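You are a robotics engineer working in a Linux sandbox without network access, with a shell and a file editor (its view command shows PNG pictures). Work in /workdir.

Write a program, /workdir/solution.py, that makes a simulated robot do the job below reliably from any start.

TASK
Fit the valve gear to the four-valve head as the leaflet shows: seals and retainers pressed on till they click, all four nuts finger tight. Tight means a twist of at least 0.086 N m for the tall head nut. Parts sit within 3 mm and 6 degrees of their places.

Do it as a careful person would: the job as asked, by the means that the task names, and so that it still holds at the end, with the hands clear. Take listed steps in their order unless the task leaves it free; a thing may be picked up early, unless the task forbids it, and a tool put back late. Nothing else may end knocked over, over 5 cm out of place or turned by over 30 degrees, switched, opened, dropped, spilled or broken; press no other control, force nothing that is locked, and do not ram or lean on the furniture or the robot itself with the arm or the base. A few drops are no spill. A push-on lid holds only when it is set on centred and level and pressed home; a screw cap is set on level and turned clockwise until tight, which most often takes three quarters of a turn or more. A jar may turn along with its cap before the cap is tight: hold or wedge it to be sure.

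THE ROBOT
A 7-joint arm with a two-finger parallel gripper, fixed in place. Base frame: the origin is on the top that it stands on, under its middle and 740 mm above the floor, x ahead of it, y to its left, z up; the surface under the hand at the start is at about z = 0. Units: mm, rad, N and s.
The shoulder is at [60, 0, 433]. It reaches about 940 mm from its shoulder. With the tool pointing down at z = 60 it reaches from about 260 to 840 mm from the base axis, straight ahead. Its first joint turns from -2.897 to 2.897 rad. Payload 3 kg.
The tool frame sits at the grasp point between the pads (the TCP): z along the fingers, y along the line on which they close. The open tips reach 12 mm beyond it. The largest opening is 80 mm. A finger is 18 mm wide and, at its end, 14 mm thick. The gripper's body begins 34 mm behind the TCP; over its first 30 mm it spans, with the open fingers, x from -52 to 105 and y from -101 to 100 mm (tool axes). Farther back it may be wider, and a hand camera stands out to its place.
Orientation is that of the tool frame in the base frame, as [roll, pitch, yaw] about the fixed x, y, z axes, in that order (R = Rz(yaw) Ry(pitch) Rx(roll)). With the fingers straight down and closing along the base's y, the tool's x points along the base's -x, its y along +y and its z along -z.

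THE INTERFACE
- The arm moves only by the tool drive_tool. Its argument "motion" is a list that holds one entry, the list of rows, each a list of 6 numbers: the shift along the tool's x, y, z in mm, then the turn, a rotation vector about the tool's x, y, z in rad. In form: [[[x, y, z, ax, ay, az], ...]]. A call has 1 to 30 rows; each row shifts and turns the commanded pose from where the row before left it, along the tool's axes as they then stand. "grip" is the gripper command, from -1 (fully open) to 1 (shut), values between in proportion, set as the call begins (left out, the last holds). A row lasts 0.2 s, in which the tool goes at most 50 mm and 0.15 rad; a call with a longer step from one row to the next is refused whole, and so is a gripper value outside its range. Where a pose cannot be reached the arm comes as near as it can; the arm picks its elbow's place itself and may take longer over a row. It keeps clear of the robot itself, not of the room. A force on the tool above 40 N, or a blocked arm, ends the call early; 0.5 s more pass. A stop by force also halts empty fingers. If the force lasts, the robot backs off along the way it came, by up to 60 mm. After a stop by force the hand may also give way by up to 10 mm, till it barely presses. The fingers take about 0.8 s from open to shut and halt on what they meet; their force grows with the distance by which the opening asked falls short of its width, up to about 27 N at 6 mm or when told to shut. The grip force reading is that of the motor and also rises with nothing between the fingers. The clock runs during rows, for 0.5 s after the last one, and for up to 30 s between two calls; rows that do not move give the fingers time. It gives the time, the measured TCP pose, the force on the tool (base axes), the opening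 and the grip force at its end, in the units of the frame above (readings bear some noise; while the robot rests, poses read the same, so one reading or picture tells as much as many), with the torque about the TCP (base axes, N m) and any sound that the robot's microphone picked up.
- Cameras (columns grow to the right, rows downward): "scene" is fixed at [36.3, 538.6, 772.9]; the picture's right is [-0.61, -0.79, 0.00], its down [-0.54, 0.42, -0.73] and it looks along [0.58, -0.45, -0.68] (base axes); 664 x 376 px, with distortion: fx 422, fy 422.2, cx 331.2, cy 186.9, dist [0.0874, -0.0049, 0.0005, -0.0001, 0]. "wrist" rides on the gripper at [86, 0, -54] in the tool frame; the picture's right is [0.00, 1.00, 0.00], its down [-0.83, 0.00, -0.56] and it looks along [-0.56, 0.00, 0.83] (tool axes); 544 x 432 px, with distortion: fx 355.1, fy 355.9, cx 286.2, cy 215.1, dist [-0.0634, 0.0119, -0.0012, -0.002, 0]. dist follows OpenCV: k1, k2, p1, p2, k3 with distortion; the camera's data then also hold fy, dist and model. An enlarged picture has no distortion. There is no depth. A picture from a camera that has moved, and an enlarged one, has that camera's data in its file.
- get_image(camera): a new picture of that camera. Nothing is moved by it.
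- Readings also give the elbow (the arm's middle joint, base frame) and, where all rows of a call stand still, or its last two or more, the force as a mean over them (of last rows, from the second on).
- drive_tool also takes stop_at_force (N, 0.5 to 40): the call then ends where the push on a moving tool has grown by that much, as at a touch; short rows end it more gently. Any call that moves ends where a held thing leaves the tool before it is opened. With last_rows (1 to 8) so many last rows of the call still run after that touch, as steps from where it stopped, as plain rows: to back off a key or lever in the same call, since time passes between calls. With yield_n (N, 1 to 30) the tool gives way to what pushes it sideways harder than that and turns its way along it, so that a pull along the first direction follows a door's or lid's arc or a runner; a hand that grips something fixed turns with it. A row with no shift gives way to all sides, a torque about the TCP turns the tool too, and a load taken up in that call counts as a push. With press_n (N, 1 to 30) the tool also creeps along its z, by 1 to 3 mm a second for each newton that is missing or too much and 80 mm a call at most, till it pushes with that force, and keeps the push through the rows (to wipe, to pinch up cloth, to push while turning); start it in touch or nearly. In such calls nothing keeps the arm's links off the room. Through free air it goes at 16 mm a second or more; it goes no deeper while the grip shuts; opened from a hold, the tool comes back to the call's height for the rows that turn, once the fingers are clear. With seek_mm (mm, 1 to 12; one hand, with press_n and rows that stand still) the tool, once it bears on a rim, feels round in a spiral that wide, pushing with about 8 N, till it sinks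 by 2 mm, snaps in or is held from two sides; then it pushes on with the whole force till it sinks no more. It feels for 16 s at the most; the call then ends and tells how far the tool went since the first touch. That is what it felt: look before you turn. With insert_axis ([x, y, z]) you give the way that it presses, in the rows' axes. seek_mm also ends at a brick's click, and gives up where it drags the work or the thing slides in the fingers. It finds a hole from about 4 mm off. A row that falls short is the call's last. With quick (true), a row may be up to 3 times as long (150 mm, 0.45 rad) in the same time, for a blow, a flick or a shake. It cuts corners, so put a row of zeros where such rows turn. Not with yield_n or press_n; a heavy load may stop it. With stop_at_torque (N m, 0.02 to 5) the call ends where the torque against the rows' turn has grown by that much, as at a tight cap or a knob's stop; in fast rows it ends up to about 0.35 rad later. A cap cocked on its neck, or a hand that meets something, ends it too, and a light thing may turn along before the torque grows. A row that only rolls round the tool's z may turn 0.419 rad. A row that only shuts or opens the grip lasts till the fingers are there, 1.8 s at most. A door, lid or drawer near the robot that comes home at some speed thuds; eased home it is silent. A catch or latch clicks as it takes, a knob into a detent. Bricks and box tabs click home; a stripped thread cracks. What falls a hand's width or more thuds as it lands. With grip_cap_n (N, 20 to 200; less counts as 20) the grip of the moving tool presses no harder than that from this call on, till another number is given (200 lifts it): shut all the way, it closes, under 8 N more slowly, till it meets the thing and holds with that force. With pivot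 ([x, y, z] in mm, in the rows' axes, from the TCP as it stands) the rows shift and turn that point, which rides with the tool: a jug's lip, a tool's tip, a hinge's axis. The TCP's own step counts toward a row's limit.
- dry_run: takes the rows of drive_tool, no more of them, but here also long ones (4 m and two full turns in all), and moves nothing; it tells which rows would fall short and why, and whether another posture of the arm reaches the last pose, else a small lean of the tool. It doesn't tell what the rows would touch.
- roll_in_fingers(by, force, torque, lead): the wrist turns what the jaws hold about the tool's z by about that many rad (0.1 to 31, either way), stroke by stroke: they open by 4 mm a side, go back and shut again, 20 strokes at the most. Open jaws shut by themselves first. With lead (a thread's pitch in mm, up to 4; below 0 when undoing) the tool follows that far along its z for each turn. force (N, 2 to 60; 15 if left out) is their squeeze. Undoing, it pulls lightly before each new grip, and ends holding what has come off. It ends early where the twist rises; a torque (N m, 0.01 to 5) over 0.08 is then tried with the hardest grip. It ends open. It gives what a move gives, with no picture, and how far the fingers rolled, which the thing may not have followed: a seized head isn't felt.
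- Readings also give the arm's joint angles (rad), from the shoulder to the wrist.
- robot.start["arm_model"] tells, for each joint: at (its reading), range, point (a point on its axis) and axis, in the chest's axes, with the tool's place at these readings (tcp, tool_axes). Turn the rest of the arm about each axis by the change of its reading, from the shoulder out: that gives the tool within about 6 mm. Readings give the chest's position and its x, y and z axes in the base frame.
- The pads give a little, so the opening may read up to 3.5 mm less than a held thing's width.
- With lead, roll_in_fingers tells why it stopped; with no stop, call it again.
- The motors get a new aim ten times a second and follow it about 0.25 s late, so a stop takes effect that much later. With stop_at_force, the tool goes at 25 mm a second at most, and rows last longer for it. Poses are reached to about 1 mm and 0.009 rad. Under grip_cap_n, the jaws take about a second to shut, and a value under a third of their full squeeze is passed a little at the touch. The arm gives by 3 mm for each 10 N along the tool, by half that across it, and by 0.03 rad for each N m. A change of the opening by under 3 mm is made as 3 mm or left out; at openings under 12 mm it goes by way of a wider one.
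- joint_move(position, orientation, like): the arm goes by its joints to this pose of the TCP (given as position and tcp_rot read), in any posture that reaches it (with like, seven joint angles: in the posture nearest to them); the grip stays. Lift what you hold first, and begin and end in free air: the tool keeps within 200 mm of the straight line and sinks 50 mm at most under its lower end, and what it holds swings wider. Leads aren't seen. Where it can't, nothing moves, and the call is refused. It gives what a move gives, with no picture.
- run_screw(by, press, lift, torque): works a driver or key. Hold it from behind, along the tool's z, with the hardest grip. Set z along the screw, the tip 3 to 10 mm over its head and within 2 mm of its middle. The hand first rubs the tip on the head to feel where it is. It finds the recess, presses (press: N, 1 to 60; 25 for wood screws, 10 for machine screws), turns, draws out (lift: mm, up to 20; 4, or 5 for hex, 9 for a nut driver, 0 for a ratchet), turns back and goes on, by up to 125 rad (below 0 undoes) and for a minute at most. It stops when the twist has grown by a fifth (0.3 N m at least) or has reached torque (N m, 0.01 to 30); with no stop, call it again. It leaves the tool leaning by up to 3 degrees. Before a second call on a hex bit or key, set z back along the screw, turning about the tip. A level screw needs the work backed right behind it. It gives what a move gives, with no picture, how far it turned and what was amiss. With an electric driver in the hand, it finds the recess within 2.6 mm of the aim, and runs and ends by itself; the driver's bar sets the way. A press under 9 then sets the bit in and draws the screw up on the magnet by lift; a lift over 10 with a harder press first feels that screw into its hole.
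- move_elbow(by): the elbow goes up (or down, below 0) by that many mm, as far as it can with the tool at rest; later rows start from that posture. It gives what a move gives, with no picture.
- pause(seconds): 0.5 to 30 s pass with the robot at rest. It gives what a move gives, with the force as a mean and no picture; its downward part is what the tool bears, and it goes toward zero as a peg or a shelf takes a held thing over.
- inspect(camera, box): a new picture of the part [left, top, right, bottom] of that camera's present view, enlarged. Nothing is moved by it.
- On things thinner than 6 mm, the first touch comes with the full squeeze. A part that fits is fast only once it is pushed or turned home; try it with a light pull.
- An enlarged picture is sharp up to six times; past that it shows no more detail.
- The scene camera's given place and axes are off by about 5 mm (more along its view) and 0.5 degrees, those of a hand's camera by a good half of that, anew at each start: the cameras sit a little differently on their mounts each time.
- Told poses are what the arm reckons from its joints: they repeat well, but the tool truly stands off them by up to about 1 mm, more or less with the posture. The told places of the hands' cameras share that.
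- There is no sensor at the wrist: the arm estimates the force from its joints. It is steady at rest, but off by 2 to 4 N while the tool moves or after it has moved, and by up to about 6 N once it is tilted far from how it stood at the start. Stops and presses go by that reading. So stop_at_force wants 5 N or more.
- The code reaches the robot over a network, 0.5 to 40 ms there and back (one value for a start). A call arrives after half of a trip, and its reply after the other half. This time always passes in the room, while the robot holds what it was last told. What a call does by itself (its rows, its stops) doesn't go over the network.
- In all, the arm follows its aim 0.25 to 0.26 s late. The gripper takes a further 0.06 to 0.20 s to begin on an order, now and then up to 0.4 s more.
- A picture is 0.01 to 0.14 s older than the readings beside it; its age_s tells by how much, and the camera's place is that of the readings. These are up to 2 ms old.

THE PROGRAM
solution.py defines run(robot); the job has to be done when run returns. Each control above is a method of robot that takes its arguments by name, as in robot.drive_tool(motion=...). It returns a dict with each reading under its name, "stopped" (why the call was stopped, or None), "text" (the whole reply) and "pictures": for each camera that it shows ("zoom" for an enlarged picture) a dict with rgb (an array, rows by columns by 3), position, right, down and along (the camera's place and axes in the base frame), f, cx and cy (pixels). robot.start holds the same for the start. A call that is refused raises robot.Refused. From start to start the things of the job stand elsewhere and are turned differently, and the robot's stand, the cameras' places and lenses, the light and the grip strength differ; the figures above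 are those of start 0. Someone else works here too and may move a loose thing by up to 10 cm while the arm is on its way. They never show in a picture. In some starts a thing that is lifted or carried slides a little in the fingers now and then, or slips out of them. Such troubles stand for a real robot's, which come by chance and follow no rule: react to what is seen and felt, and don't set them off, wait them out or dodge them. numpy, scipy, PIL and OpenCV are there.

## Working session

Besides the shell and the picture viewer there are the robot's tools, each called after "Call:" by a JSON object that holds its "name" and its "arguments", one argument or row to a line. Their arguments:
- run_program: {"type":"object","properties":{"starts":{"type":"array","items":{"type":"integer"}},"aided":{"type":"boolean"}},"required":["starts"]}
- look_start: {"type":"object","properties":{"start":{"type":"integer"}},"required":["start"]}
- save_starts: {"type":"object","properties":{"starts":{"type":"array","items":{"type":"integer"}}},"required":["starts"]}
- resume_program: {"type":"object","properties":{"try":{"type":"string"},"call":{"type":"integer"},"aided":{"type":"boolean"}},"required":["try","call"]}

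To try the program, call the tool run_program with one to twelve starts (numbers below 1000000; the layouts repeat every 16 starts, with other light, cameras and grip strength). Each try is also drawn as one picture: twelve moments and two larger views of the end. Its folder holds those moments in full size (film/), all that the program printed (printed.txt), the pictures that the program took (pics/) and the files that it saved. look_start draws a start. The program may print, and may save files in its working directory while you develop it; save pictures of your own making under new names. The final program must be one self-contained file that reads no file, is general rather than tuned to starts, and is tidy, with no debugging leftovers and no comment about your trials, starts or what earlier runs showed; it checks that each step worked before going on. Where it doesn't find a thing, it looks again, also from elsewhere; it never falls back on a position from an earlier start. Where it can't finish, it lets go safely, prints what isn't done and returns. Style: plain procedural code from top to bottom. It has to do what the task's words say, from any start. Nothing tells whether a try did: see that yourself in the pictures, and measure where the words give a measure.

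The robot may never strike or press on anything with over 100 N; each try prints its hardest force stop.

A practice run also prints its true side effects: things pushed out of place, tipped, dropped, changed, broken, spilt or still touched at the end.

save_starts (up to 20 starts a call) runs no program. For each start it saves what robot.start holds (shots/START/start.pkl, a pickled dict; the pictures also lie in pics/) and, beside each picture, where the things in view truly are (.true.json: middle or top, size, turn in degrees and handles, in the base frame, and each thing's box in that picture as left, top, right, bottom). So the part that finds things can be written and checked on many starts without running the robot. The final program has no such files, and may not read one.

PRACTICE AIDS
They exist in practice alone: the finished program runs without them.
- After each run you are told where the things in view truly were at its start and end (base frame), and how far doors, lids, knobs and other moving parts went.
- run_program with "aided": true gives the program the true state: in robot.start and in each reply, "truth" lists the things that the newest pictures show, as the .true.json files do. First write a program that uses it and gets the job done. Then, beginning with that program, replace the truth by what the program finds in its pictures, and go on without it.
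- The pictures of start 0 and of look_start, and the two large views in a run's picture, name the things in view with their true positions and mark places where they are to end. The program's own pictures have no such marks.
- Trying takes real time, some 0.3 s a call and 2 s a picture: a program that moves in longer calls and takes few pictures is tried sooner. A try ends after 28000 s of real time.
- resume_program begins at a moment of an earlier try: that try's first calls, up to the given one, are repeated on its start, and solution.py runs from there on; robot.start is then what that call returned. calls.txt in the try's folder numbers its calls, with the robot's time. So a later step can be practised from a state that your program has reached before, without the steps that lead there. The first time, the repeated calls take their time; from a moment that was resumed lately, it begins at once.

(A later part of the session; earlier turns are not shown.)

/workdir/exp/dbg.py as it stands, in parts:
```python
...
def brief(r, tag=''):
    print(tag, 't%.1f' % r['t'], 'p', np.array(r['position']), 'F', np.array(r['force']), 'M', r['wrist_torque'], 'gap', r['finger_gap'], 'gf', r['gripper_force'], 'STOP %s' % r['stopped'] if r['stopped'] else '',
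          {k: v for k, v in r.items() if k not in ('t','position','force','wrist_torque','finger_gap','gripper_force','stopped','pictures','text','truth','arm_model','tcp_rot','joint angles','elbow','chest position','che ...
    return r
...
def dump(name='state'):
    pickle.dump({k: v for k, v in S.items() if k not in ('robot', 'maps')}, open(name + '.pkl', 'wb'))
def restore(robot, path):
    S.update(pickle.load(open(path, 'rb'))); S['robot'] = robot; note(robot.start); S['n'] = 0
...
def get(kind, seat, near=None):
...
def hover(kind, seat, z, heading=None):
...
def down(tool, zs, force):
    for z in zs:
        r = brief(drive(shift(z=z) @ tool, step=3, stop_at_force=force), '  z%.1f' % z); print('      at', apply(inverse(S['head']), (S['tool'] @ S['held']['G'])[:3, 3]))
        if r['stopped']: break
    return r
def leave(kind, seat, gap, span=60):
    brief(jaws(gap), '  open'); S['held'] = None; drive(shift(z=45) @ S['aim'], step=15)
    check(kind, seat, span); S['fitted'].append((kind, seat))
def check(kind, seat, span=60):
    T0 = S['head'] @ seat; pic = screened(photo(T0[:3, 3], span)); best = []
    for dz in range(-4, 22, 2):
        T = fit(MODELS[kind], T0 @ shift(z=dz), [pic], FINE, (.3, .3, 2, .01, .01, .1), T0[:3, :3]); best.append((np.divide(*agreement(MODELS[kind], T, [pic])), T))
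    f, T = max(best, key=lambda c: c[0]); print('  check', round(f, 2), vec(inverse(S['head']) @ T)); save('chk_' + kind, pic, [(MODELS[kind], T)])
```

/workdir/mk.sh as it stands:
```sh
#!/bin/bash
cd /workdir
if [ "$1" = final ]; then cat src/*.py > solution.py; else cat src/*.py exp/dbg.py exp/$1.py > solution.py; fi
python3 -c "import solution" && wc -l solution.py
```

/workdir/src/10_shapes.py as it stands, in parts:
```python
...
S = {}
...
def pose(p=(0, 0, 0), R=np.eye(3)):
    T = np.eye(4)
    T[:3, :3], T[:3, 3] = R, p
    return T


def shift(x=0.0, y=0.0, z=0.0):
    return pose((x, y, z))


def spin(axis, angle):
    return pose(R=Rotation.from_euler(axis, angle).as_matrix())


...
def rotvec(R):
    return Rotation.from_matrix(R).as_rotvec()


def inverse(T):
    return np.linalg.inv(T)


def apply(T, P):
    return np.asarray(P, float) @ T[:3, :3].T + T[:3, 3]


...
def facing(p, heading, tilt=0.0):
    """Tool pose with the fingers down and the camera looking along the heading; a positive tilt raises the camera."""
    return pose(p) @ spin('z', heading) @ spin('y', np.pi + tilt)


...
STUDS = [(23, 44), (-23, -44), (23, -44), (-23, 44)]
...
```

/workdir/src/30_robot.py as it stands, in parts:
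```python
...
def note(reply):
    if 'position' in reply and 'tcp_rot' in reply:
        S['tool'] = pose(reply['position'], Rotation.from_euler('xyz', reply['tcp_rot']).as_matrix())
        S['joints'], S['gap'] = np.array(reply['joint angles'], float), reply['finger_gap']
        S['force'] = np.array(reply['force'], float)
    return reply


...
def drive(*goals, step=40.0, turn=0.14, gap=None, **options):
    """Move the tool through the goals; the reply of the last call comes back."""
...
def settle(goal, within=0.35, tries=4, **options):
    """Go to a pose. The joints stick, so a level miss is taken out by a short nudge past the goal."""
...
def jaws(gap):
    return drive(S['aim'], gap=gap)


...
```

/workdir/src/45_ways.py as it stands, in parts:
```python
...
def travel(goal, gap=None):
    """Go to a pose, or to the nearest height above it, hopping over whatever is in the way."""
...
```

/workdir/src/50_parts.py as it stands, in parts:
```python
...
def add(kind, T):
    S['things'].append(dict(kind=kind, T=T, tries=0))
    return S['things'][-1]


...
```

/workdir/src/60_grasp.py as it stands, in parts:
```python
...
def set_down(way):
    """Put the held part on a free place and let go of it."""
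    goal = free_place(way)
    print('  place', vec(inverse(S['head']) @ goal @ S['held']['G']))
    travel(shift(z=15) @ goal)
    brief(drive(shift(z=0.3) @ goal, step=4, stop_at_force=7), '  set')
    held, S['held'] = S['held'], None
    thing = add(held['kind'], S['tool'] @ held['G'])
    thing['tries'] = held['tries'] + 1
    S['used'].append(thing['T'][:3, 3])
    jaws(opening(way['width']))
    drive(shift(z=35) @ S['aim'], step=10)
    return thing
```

Call:
{"name": "resume_program", "arguments": {
  "try": "020_start0",
  "call": 315
}}

```text
start 0: the program ran to its end; ended at 491 s after 54 calls; force stops 0; side effects: none; picture: runs/021_start0/film.png
truly, at the start (base frame, mm): valve spring middle [702.0, 180.0, 17.0], turned -33.0 degrees; valve spring middle [625.0, -116.0, 29.0], turned -119.0 degrees; valve spring middle [875.0, -5.0, 29.0], turned 36.0 degrees; valve spring middle [555.0, 153.0, 29.0], turned -93.0 degrees; camshaft middle [404.0, 48.0, 32.0], turned 172.0 degrees; hollow dowel middle [240.0, 52.0, 20.0], turned -64.0 degrees; hollow dowel middle [471.0, 123.0, 20.0], turned 87.0 degrees; rocker carrier middle [275.0, -40.0, 32.0], turned 180.0 degrees; stem seal middle [436.0, 132.0, 18.0], turned -91.0 degrees; spring retainer middle [783.0, -74.0, 18.0], turned 55.0 degrees; stem seal middle [567.0, -108.0, 18.0], turned 160.0 degrees; spring retainer middle [737.0, -110.0, 18.0], turned 154.0 degrees; stem seal middle [877.0, -96.0, 18.0], turned -39.0 degrees; spring retainer middle [507.0, -115.0, 18.0], turned 158.0 degrees; stem seal middle [832.0, -115.0, 18.0], turned -5.0 degrees; spring retainer middle [796.0, 48.0, 18.0], turned -61.0 degrees
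truly, at the end (base frame, mm): valve spring middle [702.0, 180.0, 17.0], turned -33.0 degrees; valve spring middle [625.0, -116.0, 29.0], turned -119.0 degrees; valve spring middle [507.0, -5.0, 84.0], turned 66.0 degrees; valve spring middle [555.0, 153.0, 29.0], turned -93.0 degrees; camshaft middle [540.0, 15.0, 90.0], turned -180.0 degrees; rocker carrier middle [540.0, 9.0, 110.0], turned 180.0 degrees; stem seal middle [436.0, 132.0, 18.0], turned -91.0 degrees; spring retainer middle [783.0, -74.0, 18.0], turned 55.0 degrees; spring retainer middle [737.0, -110.0, 18.0], turned 154.0 degrees; spring retainer middle [507.0, -115.0, 18.0], turned 158.0 degrees; stem seal middle [832.0, -115.0, 18.0], turned -5.0 degrees; spring retainer middle [796.0, 48.0, 18.0], turned -61.0 degrees; tall head nut middle [516.0, 149.0, 19.0], turned -157.0 degrees; tall head nut middle [337.0, 154.0, 19.0], turned -137.0 degrees; tall head nut middle [345.0, -71.0, 19.0], turned -87.0 degrees; tall head nut middle [202.0, 80.0, 19.0], turned -139.0 degrees
1.5  1.8] M [0.41, -0.05, -0.04] gap 55.9 gf 26.6  
  lift t441.6 p [282.  -40.1  63.9] F [ 0.6 -0.4 -2.5] M [0.51, -0.14, -0.01] gap 55.9 gf 27.0  
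  cpu 2.9
  place [-194.13   -5.37   12.07    0.11   -0.19  -74.84]
  set t449.8 p [732.9  21.8  55. ] F [3.1 1.2 0.6] M [0.28, 0.0, -0.26] gap 55.8 gf 27.1  
  examine carrier 0.8 [734.26  14.46  11.87] [-0.18 -0.44 -3.49] 0
  plan 0.0 width 17.1 tool z [-0.  0. -1.] G [ 0.   0.  42.5] set None
  hover 0.71 [ 0.04 -0.38  0.31] 0
  down t464.6 p [734.5  14.   56. ] F [0.1 0.5 0.8] M [0.04, 0.06, -0.05] gap 25.1 gf 0.0  
  miss [ 0.12 -0.13 -1.32  0.21 -0.27  0.13]
  shut t465.5 p [734.4  14.   56. ] F [0.1 0.5 1. ] M [0.0, -0.11, -0.05] gap 17.8 gf 27.0  
  lift t466.6 p [733.9  13.8  67.7] F [ 2.5  0.6 -3.3] M [0.02, 0.4, -0.09] gap 17.8 gf 27.4  
  cpu 2.7
head [ 540.04    9.72    0.64    0.      0.   -179.86] 0.74
inhand carrier [ 0.09  0.29 43.82] -> [-0.28  0.34 44.02] [-0.3  -0.39 -0.1 ] 0.64
  z28.0 t479.4 p [539.6   9.3 162.2] F [-0.4  0.9 -1.5] M [-0.11, -0.07, 0.01] gap 17.8 gf 26.7  
      at [  0.39   0.87 117.54]
  z16.0 t480.7 p [540.1   9.6 150.5] F [-0.3 -0.2 -1.8] M [0.12, -0.08, -0.19] gap 17.8 gf 27.1  
      at [ -0.11   0.57 105.84]
  z10.0 t482.3 p [540.1  10.2 144.9] F [-0.1  2.3 -2. ] M [0.03, -0.05, -0.04] gap 17.8 gf 27.5  
      at [ -0.16  -0.03 100.24]
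  z6.0 t483.3 p [540.2  10.1 140.7] F [ 1.4  0.3 -1.6] M [0.28, -0.12, 0.1] gap 17.8 gf 27.5  
      at [-0.26 -0.06 96.04]
  z3.0 t484.0 p [540.3   9.6 138.4] F [ 0.5  3.1 -1.8] M [0.23, -0.17, 0.01] gap 17.8 gf 26.9  
      at [-0.44  0.4  93.74]
  z1.0 t484.7 p [540.3   9.8 136.8] F [1.8 3.6 0.1] M [0.14, -0.01, 0.04] gap 17.8 gf 26.8  
      at [-0.36  0.28 92.14]
  z-1.0 t485.4 p [540.    9.9 134.8] F [ 0.7  2.1 -0.2] M [0.23, -0.27, -0.02] gap 17.8 gf 27.2  
      at [-0.06  0.18 90.14]
  z-3.0 t486.1 p [540.    9.7 134.4] F [-0.2  1.2  3.5] M [0.35, -0.24, -0.04] gap 17.8 gf 27.1  
      at [-0.06  0.3  89.74]
  z-5.0 t486.9 p [540.2   9.7 134.3] F [-4.3  0.  11.1] M [0.35, -0.18, 0.02] gap 17.8 gf 26.9  
      at [-0.26  0.38 89.64]
  z-7.0 t487.6 p [540.3   9.8 134.1] F [-5.7  0.2 17.2] M [0.2, -0.01, -0.03] gap 17.8 gf 26.9  
      at [-0.36  0.28 89.44]
  z-9.0 t488.3 p [540.3   9.8 134.1] F [-3.   0.7 18.9] M [0.11, -0.05, -0.12] gap 17.8 gf 27.2  
      at [-0.44  0.37 89.44]
  open t490.3 p [540.1   9.7 134. ] F [-1.  -1.1 -0.7] M [0.19, -0.18, -0.11] gap 24.8 gf 0.1  
  check 0.72 [-0.25  0.4  89.3  -0.25 -0.   -0.1 ]
```

```bash
cd /workdir && head -5 runs/021_start0/printed.txt | cut -c1-200; tail -1 runs/021_start0/calls.txt
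cat > exp/e11.py <<'E'
def run(robot):
    restore(robot, '/workdir/runs/021_start0/state.pkl')
    kind = 'nut'; at = STUDS[0]; seat = shift(*at, 120)
    way = get(kind, seat, (345, -71))
    tool = hover(kind, seat, 35, np.radians(18 + 90 + 180 - 5))
    settle(shift(z=12) @ tool); down(tool, (10, 8, 6, 4, 2), 6)
    dump()
E
./mk.sh e11
```

```text
  examine carrier 0.83 [275.09 -39.48  11.9 ] [ 1.04 -0.38 -0.61] 0
  plan 4.75 width 55.4 tool z [-0.77  0.   -0.64] G [-26.05   0.    30.85] set 50.0
  hover 0.73 [ 0.17 -0.1   0.04] 0
  down t438.8 p [282.2 -39.9  51.6] F [-0.2 -0.3  1. ] M [0.48, -0.07, 0.08] gap 63.0 gf 0.0  
  miss [-0.16 -0.23  0.02 -0.07  0.08  0.31]
369 491.4 s inspect
1279 solution.py
```

Call:
{"name": "resume_program", "arguments": {
  "try": "021_start0",
  "call": 369
}}

```text
start 0: the program crashed; ended at 558 s after 69 calls; force stops 0; side effects: none; picture: runs/022_start0/film.png
truly, at the start (base frame, mm): valve spring middle [702.0, 180.0, 17.0], turned -33.0 degrees; valve spring middle [625.0, -116.0, 29.0], turned -119.0 degrees; valve spring middle [875.0, -5.0, 29.0], turned 36.0 degrees; valve spring middle [555.0, 153.0, 29.0], turned -93.0 degrees; camshaft middle [404.0, 48.0, 32.0], turned 172.0 degrees; hollow dowel middle [240.0, 52.0, 20.0], turned -64.0 degrees; hollow dowel middle [471.0, 123.0, 20.0], turned 87.0 degrees; rocker carrier middle [275.0, -40.0, 32.0], turned 180.0 degrees; stem seal middle [436.0, 132.0, 18.0], turned -91.0 degrees; spring retainer middle [783.0, -74.0, 18.0], turned 55.0 degrees; stem seal middle [567.0, -108.0, 18.0], turned 160.0 degrees; spring retainer middle [737.0, -110.0, 18.0], turned 154.0 degrees; stem seal middle [877.0, -96.0, 18.0], turned -39.0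 degrees; spring retainer middle [507.0, -115.0, 18.0], turned 158.0 degrees; stem seal middle [832.0, -115.0, 18.0], turned -5.0 degrees; spring retainer middle [796.0, 48.0, 18.0], turned -61.0 degrees
truly, at the end (base frame, mm): valve spring middle [702.0, 180.0, 17.0], turned -33.0 degrees; valve spring middle [625.0, -116.0, 29.0], turned -119.0 degrees; valve spring middle [507.0, -5.0, 84.0], turned 66.0 degrees; valve spring middle [555.0, 153.0, 29.0], turned -93.0 degrees; camshaft middle [540.0, 14.0, 90.0], turned -180.0 degrees; hollow dowel middle [517.0, -34.0, 92.0], turned 55.0 degrees; rocker carrier middle [541.0, 10.0, 116.0], turned 180.0 degrees; stem seal middle [436.0, 132.0, 18.0], turned -91.0 degrees; spring retainer middle [783.0, -74.0, 18.0], turned 55.0 degrees; stem seal middle [567.0, -108.0, 18.0], turned 160.0 degrees; spring retainer middle [737.0, -110.0, 18.0], turned 154.0 degrees; stem seal middle [507.0, -5.0, 84.0], turned -51.0 degrees; spring retainer middle [507.0, -115.0, 18.0], turned 158.0 degrees; stem seal middle [832.0, -115.0, 18.0], turned -5.0 degrees; spring retainer middle [796.0, 48.0, 18.0], turned -61.0 degrees; tall head nut middle [516.0, 149.0, 19.0], turned -157.0 degrees
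LOST
  spot 0.83 [-0.16 -0.3 ] nut 57 0.91 [345.2  -70.5   19.15] 90
  spot 0.25 [0.08 0.07] retainer 4 0.47 [507.99 -57.9   33.15] 90
LOST
  spot 0.83 [-0.16 -0.3 ] nut 57 0.9 [345.16 -70.36  19.14] 90
  spot 0.27 [0.1  0.07] retainer 7 0.62 [497.93 -51.41  22.29] 130
  spot 0.23 [0.05 0.06] retainer -22 0.28 [405.73  17.96  23.65] 90
  spot 0.23 [0.04 0.05] retainer -22 0.27 [381.62 -70.13  23.65] 90
LOST
  spot 0.83 [-0.16 -0.3 ] nut 58 0.9 [345.09 -70.35  19.14] 90
  spot 0.26 [0.1  0.08] retainer 4 0.46 [509.17 -57.88  33.15] 90
LOST
  spot 0.83 [-0.15 -0.31] nut 58 0.9 [345.2  -70.32  19.14] 90
  spot 0.25 [0.09 0.06] retainer 2 0.43 [511.22 -57.82  33.15] 90
  spot 0.23 [0.05 0.05] retainer -21 0.28 [405.88  18.05  23.65] 90
LOST
  spot 0.83 [-0.15 -0.3 ] nut 57 0.89 [345.28 -70.27  19.14] 90
  spot 0.25 [0.1  0.06] retainer 2 0.43 [515.78 -57.72  33.15] 90
LOST
  spot 0.83 [-0.16 -0.3 ] nut 57 0.89 [345.32 -70.38  19.14] 90
  spot 0.26 [0.1  0.09] retainer 7 0.62 [493.79 -49.78  22.29] 129
Traceback (most recent call last):
  File "solution.py", line 1277, in run
    tool = hover(kind, seat, 35, np.radians(18 + 90 + 180 - 5))
  File "solution.py", line 1252, in hover
    G = S['held']['G']
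        ~~~~~~~~~^^^^^
TypeError: 'NoneType' object is not subscriptable
```

```bash
cd /workdir && head -12 runs/022_start0/printed.txt | cut -c1-200; sed -n '366,385p' runs/022_start0/calls.txt; ls runs/022_start0/film; ls runs/022_start0/*.jpg | head -8
```

```text
LOST
  spot 0.83 [-0.16 -0.3 ] nut 57 0.91 [345.2  -70.5   19.15] 90
  spot 0.25 [0.08 0.07] retainer 4 0.47 [507.99 -57.9   33.15] 90
LOST
  spot 0.83 [-0.16 -0.3 ] nut 57 0.9 [345.16 -70.36  19.14] 90
  spot 0.27 [0.1  0.07] retainer 7 0.62 [497.93 -51.41  22.29] 130
  spot 0.23 [0.05 0.06] retainer -22 0.28 [405.73  17.96  23.65] 90
  spot 0.23 [0.04 0.05] retainer -22 0.27 [381.62 -70.13  23.65] 90
LOST
  spot 0.83 [-0.16 -0.3 ] nut 58 0.9 [345.09 -70.35  19.14] 90
  spot 0.26 [0.1  0.08] retainer 4 0.46 [509.17 -57.88  33.15] 90
LOST
366 489.9 s drive_tool
367 491.9 s drive_tool
368 493.0 s drive_tool
369 493.0 s inspect
370 494.0 s drive_tool
371 497.9 s drive_tool
372 499.0 s drive_tool
373 501.9 s drive_tool
374 501.9 s inspect
375 501.9 s inspect
376 502.0 s inspect
377 502.1 s inspect
378 502.2 s inspect
379 502.3 s inspect
380 503.2 s inspect
381 505.2 s drive_tool
382 508.1 s drive_tool
383 509.1 s drive_tool
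384 512.0 s drive_tool
385 512.0 s inspect
00_423s.png
01_448s.png
02_448s.png
03_474s.png
04_474s.png
05_499s.png
06_499s.png
07_526s.png
08_526s.png
09_556s.png
10_556s.png
11_558s.png
runs/022_start0/d001_nut_91.jpg
runs/022_start0/d002_retainer_46.jpg
runs/022_start0/d003_nut_89.jpg
runs/022_start0/d004_retainer_62.jpg
runs/022_start0/d005_retainer_27.jpg
runs/022_start0/d006_retainer_27.jpg
runs/022_start0/d007_nut_89.jpg
runs/022_start0/d008_retainer_46.jpg
```

View /workdir/runs/022_start0/film.png

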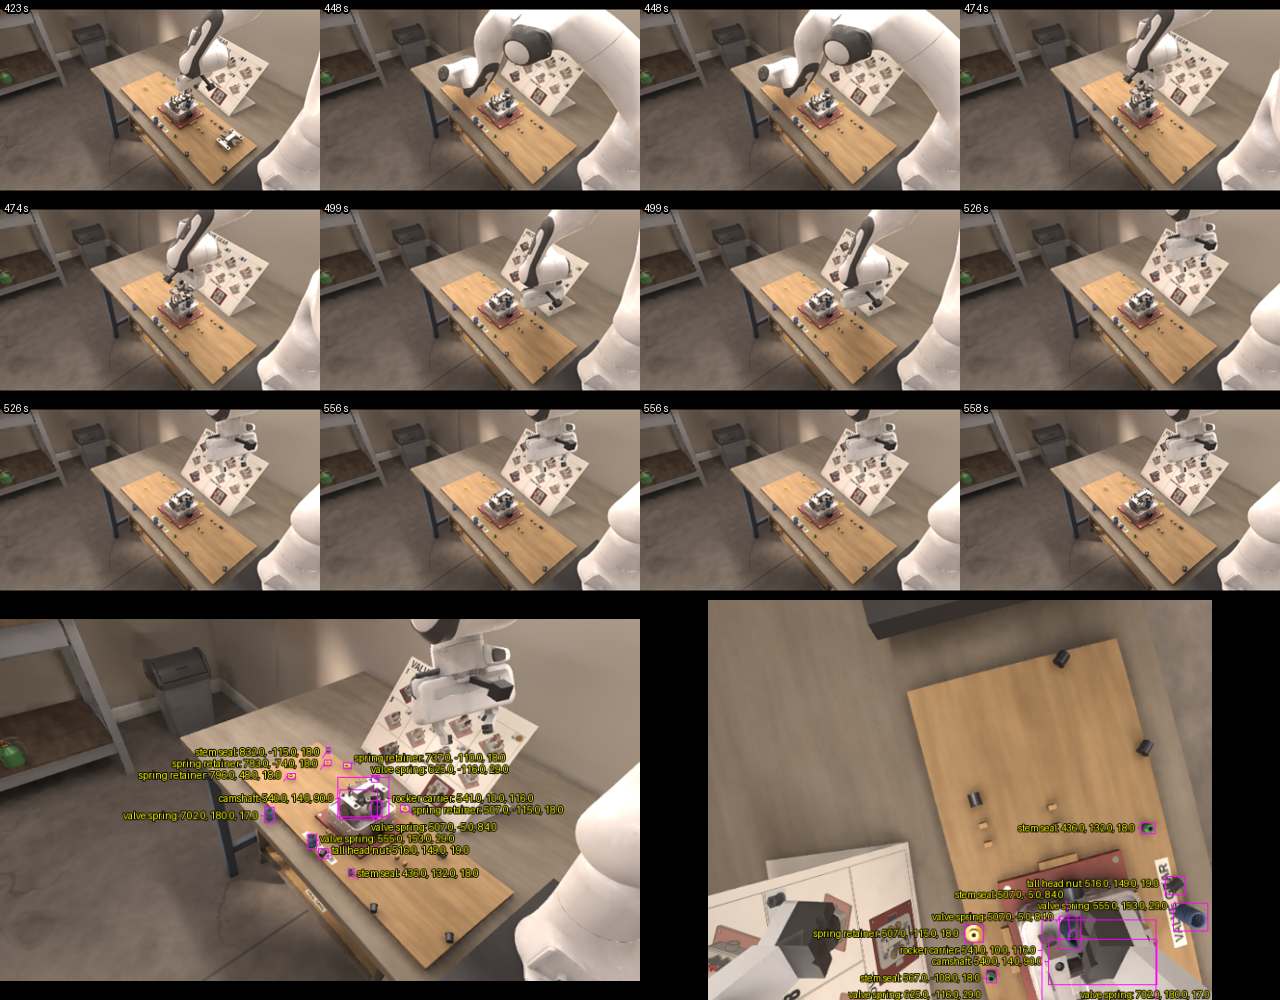

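```bash
cd /workdir && cat > exp/e11.py <<'E'
def carrier():
    kind = 'carrier'; seat = shift(z=89)
    way = get(kind, seat, (275, -40))
    tool = hover(kind, seat, 55)
    settle(shift(z=35) @ tool); down(tool, (16,), 10); settle(shift(z=14) @ tool);  down(tool, (3, -3, -7), 30)
    leave(kind, seat, 25, 140)
def run(robot):
    restore(robot, '/workdir/runs/018_start0/state.pkl'); S['aim'] = S['tool']
    carrier()
    kind = 'nut'; at = STUDS[0]; seat = shift(*at, 120)
    way = get(kind, seat, (345, -71))
    tool = hover(kind, seat, 35, np.radians(90 + 18))
    G = S['held']['G']
    settle(shift(z=12) @ tool); down(tool, (10, 8, 6, 4), 8); dump('nut')
    base = S['aim']
    for k in range(12):
        r = drive(base @ spin('z', 2.094), turn=0.3, stop_at_torque=0.2); brief(r, 'turn'); print('    tips', apply(inverse(S['head']), apply(S['tool'], (0, 0, 12))), np.degrees(rotvec(base[:3, :3].T @ S['tool'][:3, :3])))
        if r['stopped']: break
        jaws(19); drive(base, turn=0.4)
        if k % 3 == 0: check('nut', shift(*at, 120), 50)
        base = shift(z=-0.4) @ base; drive(base); brief(jaws(0), '  shut')
    dump()
E
./mk.sh e11
```

```text
1294 solution.py
```

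Call:
{"name": "resume_program", "arguments": {
  "try": "020_start0",
  "call": 315
}}

```text
start 0: the program ran to its end; ended at 643 s after 150 calls; force stops 0; side effects: vg nut2 is still touched; picture: runs/023_start0/film.png
truly, at the start (base frame, mm): valve spring middle [702.0, 180.0, 17.0], turned -33.0 degrees; valve spring middle [625.0, -116.0, 29.0], turned -119.0 degrees; valve spring middle [875.0, -5.0, 29.0], turned 36.0 degrees; valve spring middle [555.0, 153.0, 29.0], turned -93.0 degrees; camshaft middle [404.0, 48.0, 32.0], turned 172.0 degrees; hollow dowel middle [240.0, 52.0, 20.0], turned -64.0 degrees; hollow dowel middle [471.0, 123.0, 20.0], turned 87.0 degrees; rocker carrier middle [275.0, -40.0, 32.0], turned 180.0 degrees; stem seal middle [436.0, 132.0, 18.0], turned -91.0 degrees; spring retainer middle [783.0, -74.0, 18.0], turned 55.0 degrees; stem seal middle [567.0, -108.0, 18.0], turned 160.0 degrees; spring retainer middle [737.0, -110.0, 18.0], turned 154.0 degrees; stem seal middle [877.0, -96.0, 18.0], turned -39.0 degrees; spring retainer middle [507.0, -115.0, 18.0], turned 158.0 degrees; stem seal middle [832.0, -115.0, 18.0], turned -5.0 degrees; spring retainer middle [796.0, 48.0, 18.0], turned -61.0 degrees
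truly, at the end (base frame, mm): valve spring middle [702.0, 180.0, 17.0], turned -33.0 degrees; valve spring middle [625.0, -116.0, 29.0], turned -119.0 degrees; valve spring middle [507.0, -5.0, 84.0], turned 66.0 degrees; valve spring middle [555.0, 153.0, 29.0], turned -93.0 degrees; camshaft middle [540.0, 15.0, 90.0], turned 180.0 degrees; rocker carrier middle [540.0, 10.0, 110.0], turned 0.0 degrees; stem seal middle [436.0, 132.0, 18.0], turned -91.0 degrees; spring retainer middle [783.0, -74.0, 18.0], turned 55.0 degrees; stem seal middle [567.0, -108.0, 18.0], turned 160.0 degrees; spring retainer middle [737.0, -110.0, 18.0], turned 154.0 degrees; spring retainer middle [507.0, -115.0, 18.0], turned 158.0 degrees; stem seal middle [832.0, -115.0, 18.0], turned -5.0 degrees; spring retainer middle [796.0, 48.0, 18.0], turned -61.0 degrees; tall head nut middle [516.0, 149.0, 19.0], turned -157.0 degrees; tall head nut middle [337.0, 154.0, 19.0], turned -137.0 degrees; tall head nut middle [517.0, -34.0, 128.0], turned -105.0 degrees
14] [-2.69 -0.11 -1.34] 90
  plan 6.73 width 14.5 tool z [ 0.19 -0.68 -0.71] G [-2.  0.  9.] set -32.0
  hover 0.88 [ 0.05 -0.17 -0.  ] 90
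  down t581.6 p [682.3 113.9  26.9] F [0.7 2.7 3.4] M [0.19, -0.05, -0.09] gap 22.9 gf 0.2  
  miss [-1.84  0.27 -1.81  0.   -0.08 -0.55]
  shut t582.5 p [682.8 114.3  26.9] F [1.7 3.  3.3] M [0.11, -0.08, -0.14] gap 13.9 gf 26.9  
  lift t583.8 p [682.  113.9  38.8] F [ 0.1  1.  -0.1] M [0.21, 0.09, -0.27] gap 13.9 gf 27.1  
  cpu 4.0
  place [-134.13   85.57   19.09    9.65    9.06  -29.92]
  set t591.8 p [676.2 -78.1  31.4] F [-0.3 -1.   2.2] M [0.18, -0.08, 0.0] gap 13.9 gf 27.7 STOP stopped in row 4: the force on the tool changed by as much as was asked; the commanded pose now lies on the row's line, as far along as the tool got {'stopped in row 4': "the force on the tool changed by as much as was asked; the commanded pose now lies on the row's line, as far along as the tool got"}
  examine nut 0.88 [673.99 -74.17  20.64] [ 0.76 -1.13 -1.67] 0
  plan 0.0 width 13 tool z [-0.  0. -1.] G [-0. -0. 10.] set None
  hover 0.83 [ 0.27 -0.82 -0.01] 0
  down t620.1 p [675.3 -73.8  30.3] F [-0.1  1.3 -0.1] M [-0.14, 0.12, -0.11] gap 21.0 gf 0.0  
  miss [ 0.3  -1.55  0.33  0.21  0.17 -0.42]
  shut t621.0 p [675.3 -73.8  30.2] F [-0.1  1.2  0. ] M [-0.14, 0.12, -0.13] gap 12.4 gf 27.4  
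  lift t622.1 p [674.8 -74.   42.4] F [-0.3  1.8 -0.5] M [-0.08, 0.06, -0.07] gap 12.4 gf 26.7  
  cpu 3.6
head [ 539.82    9.82    0.64    0.      0.   -179.88] 0.77
inhand nut [-0.34  0.    9.66] -> [-0.33  0.15 10.35] [ 0.15 -0.17 -0.32] 0.93
  z10.0 t639.4 p [516.8 -33.2 140.7] F [ 0.1 -1.6 -0.7] M [0.27, -0.02, -0.01] gap 12.4 gf 26.8  
      at [ 22.86  43.26 129.71]
  z8.0 t640.5 p [516.8 -33.2 138.9] F [ 0.  -1.3  0.2] M [0.2, -0.04, -0.11] gap 12.4 gf 27.6 STOP stopped in row 1: the force on the tool changed by as much as was asked; the commanded pose now lies on the row's line, as far along as the tool got {'stopped in row 1': "the force on the tool changed by as much as was asked; the commanded pose now lies on the row's line, as far along as the tool got"}
      at [ 22.86  43.26 127.91]
turn t643.5 p [517.7 -33.7 138.7] F [-0.5 -0.9 -1.2] M [0.13, 0.23, 0.06] gap 12.4 gf 27.2 STOP stopped in row 6: the torque grew by the amount asked; the commanded pose is now the measured one {'stopped in row 6': 'the torque grew by the amount asked; the commanded pose is now the measured one'}
    tips [ 22.21  43.46 126.06] [ 0.14  0.19 93.62]
```

```bash
cd /workdir && cut -c1-180 runs/023_start0/printed.txt | sed -n '17,200p' | head -70
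```

```text
  lift t474.7 p [734.   14.4  67.6] F [-0.2 -0.1 -1.4] M [0.1, 0.08, -0.12] gap 17.8 gf 26.9  
  cpu 2.8
head [ 539.61   10.4     0.64    0.     -0.   -179.9 ] 0.74
inhand carrier [-0.18  0.14 43.04] -> [-0.21  0.18 43.68] [-0.13 -0.41 -0.03] 0.65
  z16.0 t481.9 p [539.8  10.  150.2] F [ 1.2  0.6 -2.7] M [0.05, 0.02, -0.05] gap 17.8 gf 26.2  
      at [ -0.26   0.8  105.88]
  z3.0 t486.2 p [539.9  10.  137.4] F [-1.  -1.9 -1.4] M [0.25, -0.01, -0.17] gap 17.8 gf 27.0  
      at [-0.36  0.8  93.08]
  z-3.0 t487.1 p [540.1  10.  133.8] F [-3.4 -1.1  4.5] M [0.12, 0.25, -0.24] gap 17.8 gf 26.8  
      at [-0.56  0.63 89.48]
  z-7.0 t488.1 p [540.4  10.  133.6] F [-7.3 -0.9 14.7] M [0.23, 0.31, -0.19] gap 17.8 gf 26.9  
      at [-0.77  0.72 89.28]
  open t490.0 p [540.2   9.9 133.5] F [-0.3  1.   0.5] M [-0.11, 0.0, -0.33] gap 24.8 gf 0.1  
  check 0.69 [-0.23  0.32 89.27 -0.01 -0.19  0.08]
  examine nut 0.92 [345.19 -70.88  19.14] [ 0.79 -0.96 -0.  ] 90
  plan 8.57 width 14.5 tool z [-0.42 -0.02 -0.91] G [ 0. -0.  9.] set 25.0
  hover 0.83 [-0.25  0.22 -0.  ] 90
  down t509.8 p [349.9 -71.2  28.1] F [0.4 0.  0.8] M [0.23, -0.08, -0.01] gap 22.5 gf 0.1  
  miss [-0.67 -0.59 -1.22 -0.11 -0.02  0.2 ]
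  shut t510.9 p [349.8 -71.2  28. ] F [ 0.4 -0.1  0.7] M [0.23, -0.08, 0.0] gap 13.9 gf 26.9  
  lift t512.0 p [349.7 -71.5  39.7] F [-1.2 -0.3  0.8] M [0.26, -0.18, -0.05] gap 13.9 gf 26.9  
  cpu 3.6
  place [-149.49  -94.39   19.19  -52.57   90.6    90.75]
  set t517.1 p [445.  -36.5  97.5] F [ 1.2 -0.8  0.5] M [0.23, 0.26, -0.19] gap 0.0 gf 18.2 STOP stopped in row 12: the force on the tool changed by as much as was asked; the comma
  examine nut 0.29 [481.1  -50.96  29.18] [ 40.39 -12.79 -59.17] 126
LOST
  spot 1.03 [0.11 0.7 ] retainer 88 0.85 [780.07 -73.51  18.64] 0
  spot 0.96 [0.08 0.54] retainer 88 0.85 [ 734.3  -109.28   18.64] 0
  spot 0.77 [-0.14 -0.28] nut 40 0.75 [345.4  -68.23  19.14] 90
  examine nut 0.85 [346.51 -68.5   19.14] [ 1.11 -0.26 -0.  ] 90
  plan 8.57 width 16.0 tool z [-0.53 -0.21 -0.82] G [-2. -0.  9.] set 0.0
  hover 0.75 [-0.09  0.08 -0.  ] 90
  down t548.1 p [349.9 -68.2  27.1] F [ 1.8 -0.2 -0.4] M [0.23, 0.24, -0.24] gap 24.4 gf 0.1  
  miss [-0.13 -1.09  0.59  0.34 -0.01 -0.45]
  shut t549.0 p [349.9 -68.2  27.1] F [ 1.7 -0.5 -0.3] M [0.24, 0.22, -0.23] gap 15.8 gf 26.6  
  lift t550.2 p [349.2 -67.9  38.8] F [-0.2  0.4 -0.6] M [0.17, -0.02, -0.14] gap 15.8 gf 27.3  
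  cpu 3.5
  place [-149.49  -94.39   20.64   55.5    78.28  -62.33]
  set t558.3 p [685.5 106.5  28.9] F [ 0.6 -0.4 -0.3] M [0.13, 0.11, -0.17] gap 15.8 gf 27.2  
  examine nut 0.83 [684.57 106.9   19.14] [-2.69 -0.11 -1.34] 90
  plan 6.73 width 14.5 tool z [ 0.19 -0.68 -0.71] G [-2.  0.  9.] set -32.0
  hover 0.88 [ 0.05 -0.17 -0.  ] 90
  down t581.6 p [682.3 113.9  26.9] F [0.7 2.7 3.4] M [0.19, -0.05, -0.09] gap 22.9 gf 0.2  
  miss [-1.84  0.27 -1.81  0.   -0.08 -0.55]
  shut t582.5 p [682.8 114.3  26.9] F [1.7 3.  3.3] M [0.11, -0.08, -0.14] gap 13.9 gf 26.9  
  lift t583.8 p [682.  113.9  38.8] F [ 0.1  1.  -0.1] M [0.21, 0.09, -0.27] gap 13.9 gf 27.1  
  cpu 4.0
  place [-134.13   85.57   19.09    9.65    9.06  -29.92]
  set t591.8 p [676.2 -78.1  31.4] F [-0.3 -1.   2.2] M [0.18, -0.08, 0.0] gap 13.9 gf 27.7 STOP stopped in row 4: the force on the tool changed by as much as was asked; the comman
  examine nut 0.88 [673.99 -74.17  20.64] [ 0.76 -1.13 -1.67] 0
  plan 0.0 width 13 tool z [-0.  0. -1.] G [-0. -0. 10.] set None
  hover 0.83 [ 0.27 -0.82 -0.01] 0
  down t620.1 p [675.3 -73.8  30.3] F [-0.1  1.3 -0.1] M [-0.14, 0.12, -0.11] gap 21.0 gf 0.0  
  miss [ 0.3  -1.55  0.33  0.21  0.17 -0.42]
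  shut t621.0 p [675.3 -73.8  30.2] F [-0.1  1.2  0. ] M [-0.14, 0.12, -0.13] gap 12.4 gf 27.4  
  lift t622.1 p [674.8 -74.   42.4] F [-0.3  1.8 -0.5] M [-0.08, 0.06, -0.07] gap 12.4 gf 26.7  
  cpu 3.6
head [ 539.82    9.82    0.64    0.      0.   -179.88] 0.77
inhand nut [-0.34  0.    9.66] -> [-0.33  0.15 10.35] [ 0.15 -0.17 -0.32] 0.93
  z10.0 t639.4 p [516.8 -33.2 140.7] F [ 0.1 -1.6 -0.7] M [0.27, -0.02, -0.01] gap 12.4 gf 26.8  
      at [ 22.86  43.26 129.71]
  z8.0 t640.5 p [516.8 -33.2 138.9] F [ 0.  -1.3  0.2] M [0.2, -0.04, -0.11] gap 12.4 gf 27.6 STOP stopped in row 1: the force on the tool changed by as much as was asked; the comm
      at [ 22.86  43.26 127.91]
turn t643.5 p [517.7 -33.7 138.7] F [-0.5 -0.9 -1.2] M [0.13, 0.23, 0.06] gap 12.4 gf 27.2 STOP stopped in row 6: the torque grew by the amount asked; the commanded pose is now the
    tips [ 22.21  43.46 126.06] [ 0.14  0.19 93.62]
```

```bash
cd /workdir && tail -3 runs/023_start0/calls.txt
cat > exp/e12.py <<'E'
def run(robot):
    restore(robot, '/workdir/runs/023_start0/state.pkl'); S['aim'] = S['tool']; brief(robot.start)
    at = STUDS[0]; a = np.arctan2(*S['head'][1::-1, 0])
    def state():
        h = np.degrees(np.arctan2(-S['tool'][0, 1], S['tool'][1, 1]) - a) % 360
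        print('    tips', apply(inverse(S['head']), apply(S['tool'], (0, 0, 12))), 'closing', round((h + 90) % 180, 1), 'q7', S['joints'][6])
    state(); jaws(21); check('nut', shift(*at, 120), 50)
    base = facing(apply(S['head'], (*at, 124 + 12)), a + np.radians(90 + 15)); drive(base, turn=0.3); state()
    for k in range(4):
        r = note(robot.roll_in_fingers(by=1.5, force=15, torque=0.12, lead=1.25)); print(r['text'][:700] if k == 0 else ''); brief(r); state(); S['aim'] = S['tool']
        drive(pose(S['tool'][:3, 3], base[:3, :3]), turn=0.3); check('nut', shift(*at, 120), 50)
    dump()
E
./mk.sh e12
```

```text
463 639.4 s drive_tool
464 640.5 s drive_tool
465 643.5 s drive_tool
1284 solution.py
```

Call:
{"name": "resume_program", "arguments": {
  "try": "023_start0",
  "call": 465
}}

```text
start 0: the program ran to its end; ended at 661 s after 15 calls; force stops 1, the hardest at 50 N; side effects: none; picture: runs/024_start0/film.png
truly, at the start (base frame, mm): valve spring middle [702.0, 180.0, 17.0], turned -33.0 degrees; valve spring middle [625.0, -116.0, 29.0], turned -119.0 degrees; valve spring middle [875.0, -5.0, 29.0], turned 36.0 degrees; valve spring middle [555.0, 153.0, 29.0], turned -93.0 degrees; camshaft middle [404.0, 48.0, 32.0], turned 172.0 degrees; hollow dowel middle [240.0, 52.0, 20.0], turned -64.0 degrees; hollow dowel middle [471.0, 123.0, 20.0], turned 87.0 degrees; rocker carrier middle [275.0, -40.0, 32.0], turned 180.0 degrees; stem seal middle [436.0, 132.0, 18.0], turned -91.0 degrees; spring retainer middle [783.0, -74.0, 18.0], turned 55.0 degrees; stem seal middle [567.0, -108.0, 18.0], turned 160.0 degrees; spring retainer middle [737.0, -110.0, 18.0], turned 154.0 degrees; stem seal middle [877.0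, -96.0, 18.0], turned -39.0 degrees; spring retainer middle [507.0, -115.0, 18.0], turned 158.0 degrees; stem seal middle [832.0, -115.0, 18.0], turned -5.0 degrees; spring retainer middle [796.0, 48.0, 18.0], turned -61.0 degrees
truly, at the end (base frame, mm): valve spring middle [710.0, 200.0, 17.0], turned -33.0 degrees; valve spring middle [626.0, -201.0, 29.0], turned -110.0 degrees; valve spring middle [493.0, -109.0, 84.0], turned 75.0 degrees; valve spring middle [518.0, 55.0, 29.0], turned -85.0 degrees; camshaft middle [523.0, -85.0, 90.0], turned -171.0 degrees; rocker carrier middle [524.0, -89.0, 110.0], turned 9.0 degrees; stem seal middle [403.0, 17.0, 18.0], turned -83.0 degrees; spring retainer middle [776.0, -136.0, 18.0], turned 64.0 degrees; spring retainer middle [736.0, -178.0, 18.0], turned 162.0 degrees; stem seal middle [493.0, -109.0, 84.0], turned -43.0 degrees; stem seal middle [831.0, -169.0, 18.0], turned 3.0 degrees; spring retainer middle [771.0, -13.0, 18.0], turned -53.0 degrees; tall head nut middle [480.0, 46.0, 19.0], turned -148.0 degrees; tall head nut middle [302.0, 24.0, 19.0], turned -128.0 degrees; tall head nut middle [676.0, 170.0, 7.0], turned 13.0 degrees; tall head nut middle [179.0, -69.0, 19.0], turned -131.0 degrees
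 t642.2 p [582.8 321.9 119.1] F [1.  0.9 0.7] M [0.2, -0.23, -0.22] gap 0.0 gf 20.5  {'out of reach, approached as far as the arm can': 'row 5 (row 5: joint 2, 7 at its end (1 is at the shoulder); short by 2.0 mm and 0.122 rad)'}
    tips [ -52.31 -307.71  111.38] closing 8.7 q7 2.07
  check 0.0 [ 23.  44. 116.  -0.   0.   0.]
    tips [ 22.1   43.63 124.06] closing 14.9 q7 0.363
t: 649.4
position: [518.1, -34.0, 137.5]
tcp_rot: [-3.141, 0.004, 1.834]
force: [-0.9, 0.8, -1.0]
mean force: [-0.82, 0.74, -0.99]
wrist_torque: [-0.09, 0.04, -0.19]
finger_gap: 0.0
gripper_force: 21.2
joint angles: [1.19, 0.922, -1.103, 2.382, 1.353, 0.812, 0.363]
elbow: [229.9, 227.0, 594.8]
chest position: [-0.1, 0.0, 433.1]
chest axes: [[1.0, 0.0, 0.0], [0.0, 1.0, 0.0], [0.0, 0.0, 1.0]]
stops so far: 1, the hardest at 50 N
fingers rolled: 0.0
strokes: 0
stopped: the jaws are shut, and hold nothing
 t649.4 p [518.1 -34.  137.5] F [-0.9  0.8 -1. ] M [-0.09, 0.04, -0.19] gap 0.0 gf 21.2 STOP the jaws are shut, and hold nothing {'fingers rolled': 0.0, 'strokes': 0}
    tips [ 21.8   43.83 124.86] closing 15.0 q7 0.363
  check 0.45 [ 23.01  44.03 133.36  -0.    -0.     0.07]

 t653.4 p [517.5 -34.4 137.3] F [ 0.3  0.5 -1. ] M [-0.09, 0.17, -0.19] gap 0.0 gf 20.5 STOP the jaws are shut, and hold nothing {'fingers rolled': 0.0, 'strokes': 0}
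    tips [ 22.4   44.23 124.66] closing 15.0 q7 0.361
  check 0.47 [ 23.    43.99 133.58   0.01   0.    -0.09]

 t656.6 p [517.5 -34.6 137.3] F [ 0.7  0.5 -1.5] M [0.11, 0.15, -0.16] gap 0.0 gf 21.4 STOP the jaws are shut, and hold nothing {'fingers rolled': 0.0, 'strokes': 0}
    tips [ 22.42  44.27 124.66] closing 15.0 q7 0.354
  check 0.44 [ 23.    44.02 133.12  -0.    -0.     0.02]

 t659.8 p [517.5 -34.5 137.3] F [ 0.  -0.5 -0.3] M [0.25, 0.11, -0.1] gap 0.0 gf 20.8 STOP the jaws are shut, and hold nothing {'fingers rolled': 0.0, 'strokes': 0}
    tips [ 22.39  44.32 124.66] closing 15.0 q7 0.361
  check 0.42 [ 23.    44.02 133.22  -0.01  -0.     0.03]
```

```bash
cd /workdir
python3 - <<'E'
p='/workdir/src/60_grasp.py'; s=open(p).read()
s=s.replace("    travel(shift(z=15) @ goal)\n    brief(drive(shift(z=0.3)", "    if not travel(shift(z=15) @ goal):\n        held, S['held'] = S['held'], None\n        return add(held['kind'], held['T'])\n    brief(drive(shift(z=0.3)")
open(p,'w').write(s)
E
cat > exp/e11.py <<'E'
def carrier():
    kind = 'carrier'; seat = shift(z=89)
    way = get(kind, seat, (275, -40))
    tool = hover(kind, seat, 55)
    settle(shift(z=35) @ tool); down(tool, (16,), 10); settle(shift(z=14) @ tool);  down(tool, (3, -3, -7), 30)
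    leave(kind, seat, 25, 140)
def run(robot):
    restore(robot, '/workdir/runs/018_start0/state.pkl'); S['aim'] = S['tool']
    carrier()
    kind = 'nut'; at = STUDS[0]; seat = shift(*at, 120); a = np.arctan2(*S['head'][1::-1, 0])
    def state():
        h = np.degrees(np.arctan2(-S['tool'][0, 1], S['tool'][1, 1]) - a) % 360
        print('    tips', apply(inverse(S['head']), apply(S['tool'], (0, 0, 12))), 'closing', round((h + 90) % 180, 1), 'q7', S['joints'][6])
    way = get(kind, seat, (345, -71))
    tool = hover(kind, seat, 35, np.radians(90 + 5))
    settle(shift(z=12) @ tool); down(tool, (10, 8, 6), 10); state()
    base = S['aim']
    for k, by in enumerate((1.5, 1.5, 1.05, 2.09, 2.09, 3.1, 6.28, 12, 20)):
        r = note(robot.roll_in_fingers(by=by, force=15, torque=0.12, lead=1.25)); brief(r, 'roll %.1f' % by); state(); S['aim'] = S['tool']
        drive(pose((*base[:2, 3], S['tool'][2, 3]), base[:3, :3]), turn=0.3); check('nut', shift(*at, 120), 50)
        if r['stopped'] and k > 3: break
    dump()
E
./mk.sh e11
```

```text
1296 solution.py
```

Call:
{"name": "resume_program", "arguments": {
  "try": "020_start0",
  "call": 315
}}

```text
start 0: the program ran to its end; ended at 686 s after 151 calls; force stops 0; side effects: vg nut2 is still touched; picture: runs/025_start0/film.png
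truly, at the start (base frame, mm): valve spring middle [702.0, 180.0, 17.0], turned -33.0 degrees; valve spring middle [625.0, -116.0, 29.0], turned -119.0 degrees; valve spring middle [875.0, -5.0, 29.0], turned 36.0 degrees; valve spring middle [555.0, 153.0, 29.0], turned -93.0 degrees; camshaft middle [404.0, 48.0, 32.0], turned 172.0 degrees; hollow dowel middle [240.0, 52.0, 20.0], turned -64.0 degrees; hollow dowel middle [471.0, 123.0, 20.0], turned 87.0 degrees; rocker carrier middle [275.0, -40.0, 32.0], turned 180.0 degrees; stem seal middle [436.0, 132.0, 18.0], turned -91.0 degrees; spring retainer middle [783.0, -74.0, 18.0], turned 55.0 degrees; stem seal middle [567.0, -108.0, 18.0], turned 160.0 degrees; spring retainer middle [737.0, -110.0, 18.0], turned 154.0 degrees; stem seal middle [877.0, -96.0, 18.0], turned -39.0 degrees; spring retainer middle [507.0, -115.0, 18.0], turned 158.0 degrees; stem seal middle [832.0, -115.0, 18.0], turned -5.0 degrees; spring retainer middle [796.0, 48.0, 18.0], turned -61.0 degrees
truly, at the end (base frame, mm): valve spring middle [702.0, 180.0, 17.0], turned -33.0 degrees; valve spring middle [616.0, -108.0, 29.0], turned -120.0 degrees; valve spring middle [500.0, 7.0, 84.0], turned 64.0 degrees; valve spring middle [554.0, 163.0, 29.0], turned -95.0 degrees; camshaft middle [534.0, 26.0, 90.0], turned 178.0 degrees; rocker carrier middle [534.0, 22.0, 110.0], turned 178.0 degrees; stem seal middle [434.0, 146.0, 18.0], turned -93.0 degrees; spring retainer middle [775.0, -70.0, 18.0], turned 54.0 degrees; spring retainer middle [728.0, -105.0, 18.0], turned 152.0 degrees; stem seal middle [501.0, 7.0, 84.0], turned -53.0 degrees; spring retainer middle [498.0, -103.0, 18.0], turned 157.0 degrees; stem seal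 middle [823.0, -112.0, 18.0], turned -7.0 degrees; spring retainer middle [792.0, 52.0, 18.0], turned -63.0 degrees; tall head nut middle [515.0, 160.0, 19.0], turned -158.0 degrees; tall head nut middle [336.0, 170.0, 19.0], turned -138.0 degrees; tall head nut middle [510.0, -22.0, 127.0], turned -169.0 degrees
-27.4  32.1] F [-1.2  1.1  1.2] M [-0.02, -0.08, -0.07] gap 20.8 gf 0.0  
  miss [ 0.16  0.03 -1.46 -0.09  0.   -0.22]
  shut t597.6 p [705.8 -26.2  31.9] F [ 0.4  0.4 -0.7] M [0.03, 0.02, -0.18] gap 12.4 gf 26.9  
  lift t598.7 p [705.7 -26.7  43.7] F [ 1.4 -0.5  0.8] M [0.25, 0.08, -0.14] gap 12.4 gf 26.4  
  cpu 3.2
head [ 539.91    9.53    0.64    0.      0.   -179.89] 0.81
inhand nut [-0.16  0.   11.46] -> [ 0.58  0.07 12.07] [ 0.34  0.25 -0.16] 0.91
  z10.0 t611.0 p [516.7 -34.3 143.4] F [ 0.8 -0.5  0.3] M [0.18, 0.24, -0.13] gap 12.4 gf 26.8  
      at [ 23.26  43.28 130.69]
  z8.0 t611.7 p [517.  -34.2 141.7] F [1.2 0.1 0.8] M [0.13, 0.14, -0.25] gap 12.4 gf 26.5  
      at [ 22.96  43.18 128.99]
  z6.0 t612.7 p [516.9 -34.1 140.7] F [ 0.7 -0.5  0.3] M [0.18, 0.06, -0.25] gap 12.4 gf 26.6 STOP stopped in row 1: the force on the tool changed by as much as was asked; the commanded pose now lies on the row's line, as far along as the tool got {'stopped in row 1': "the force on the tool changed by as much as was asked; the commanded pose now lies on the row's line, as far along as the tool got"}
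      at [ 23.06  43.08 127.99]
    tips [ 23.07  43.66 128.06] closing 5.2 q7 1.04
roll 1.5 t625.6 p [516.9 -33.8 139.9] F [-1.6  0.2 -0.2] M [-0.04, -0.2, -0.07] gap 21.8 gf 0.1  {'fingers rolled': 1.501, 'strokes': 2}
    tips [ 23.09  43.33 127.26] closing 159.0 q7 1.429
  check 0.92 [ 23.05  43.82 127.4    0.03  -0.01   8.96]
roll 1.5 t640.3 p [516.9 -34.  139.5] F [0.5 0.  0.2] M [0.21, 0.11, -0.09] gap 24.4 gf 0.1  {'fingers rolled': 1.501, 'strokes': 2}
    tips [ 23.14  43.6  126.86] closing 159.0 q7 1.443
  check 0.63 [ 23.04  43.9  126.96  -0.07   0.02  -4.34]
roll 1.1 t648.1 p [516.6 -34.  139.1] F [ 1.8 -0.1  1.4] M [0.15, 0.28, -0.05] gap 21.8 gf 0.0  {'fingers rolled': 1.047, 'strokes': 1}
    tips [ 23.36  43.54 126.46] closing 125.2 q7 1.932
  check 0.55 [ 22.99  43.88 126.68  -0.09   0.    -2.58]
roll 2.1 t681.4 p [521.7 -33.2 142.1] F [-0.5  0.5 -0.7] M [0.12, 0.07, -0.18] gap 0.0 gf 6.9 STOP the grip shut on nothing {'fingers rolled': 1.047, 'strokes': 1}
    tips [ 18.24  42.77 129.46] closing 65.1 q7 0.213
  check 0.45 [ 23.01  44.   139.36   0.04   0.     0.05]
roll 2.1 t685.3 p [516.5 -36.7 142.7] F [ 0.9 -0.9 -1.1] M [0.32, 0.19, -0.16] gap 0.0 gf 6.7 STOP the jaws are shut, and hold nothing {'fingers rolled': 0.0, 'strokes': 0}
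    tips [ 23.48  46.29 130.06] closing 5.3 q7 1.07
  check 0.48 [ 22.99  44.01 138.3    0.01   0.    -0.33]
```

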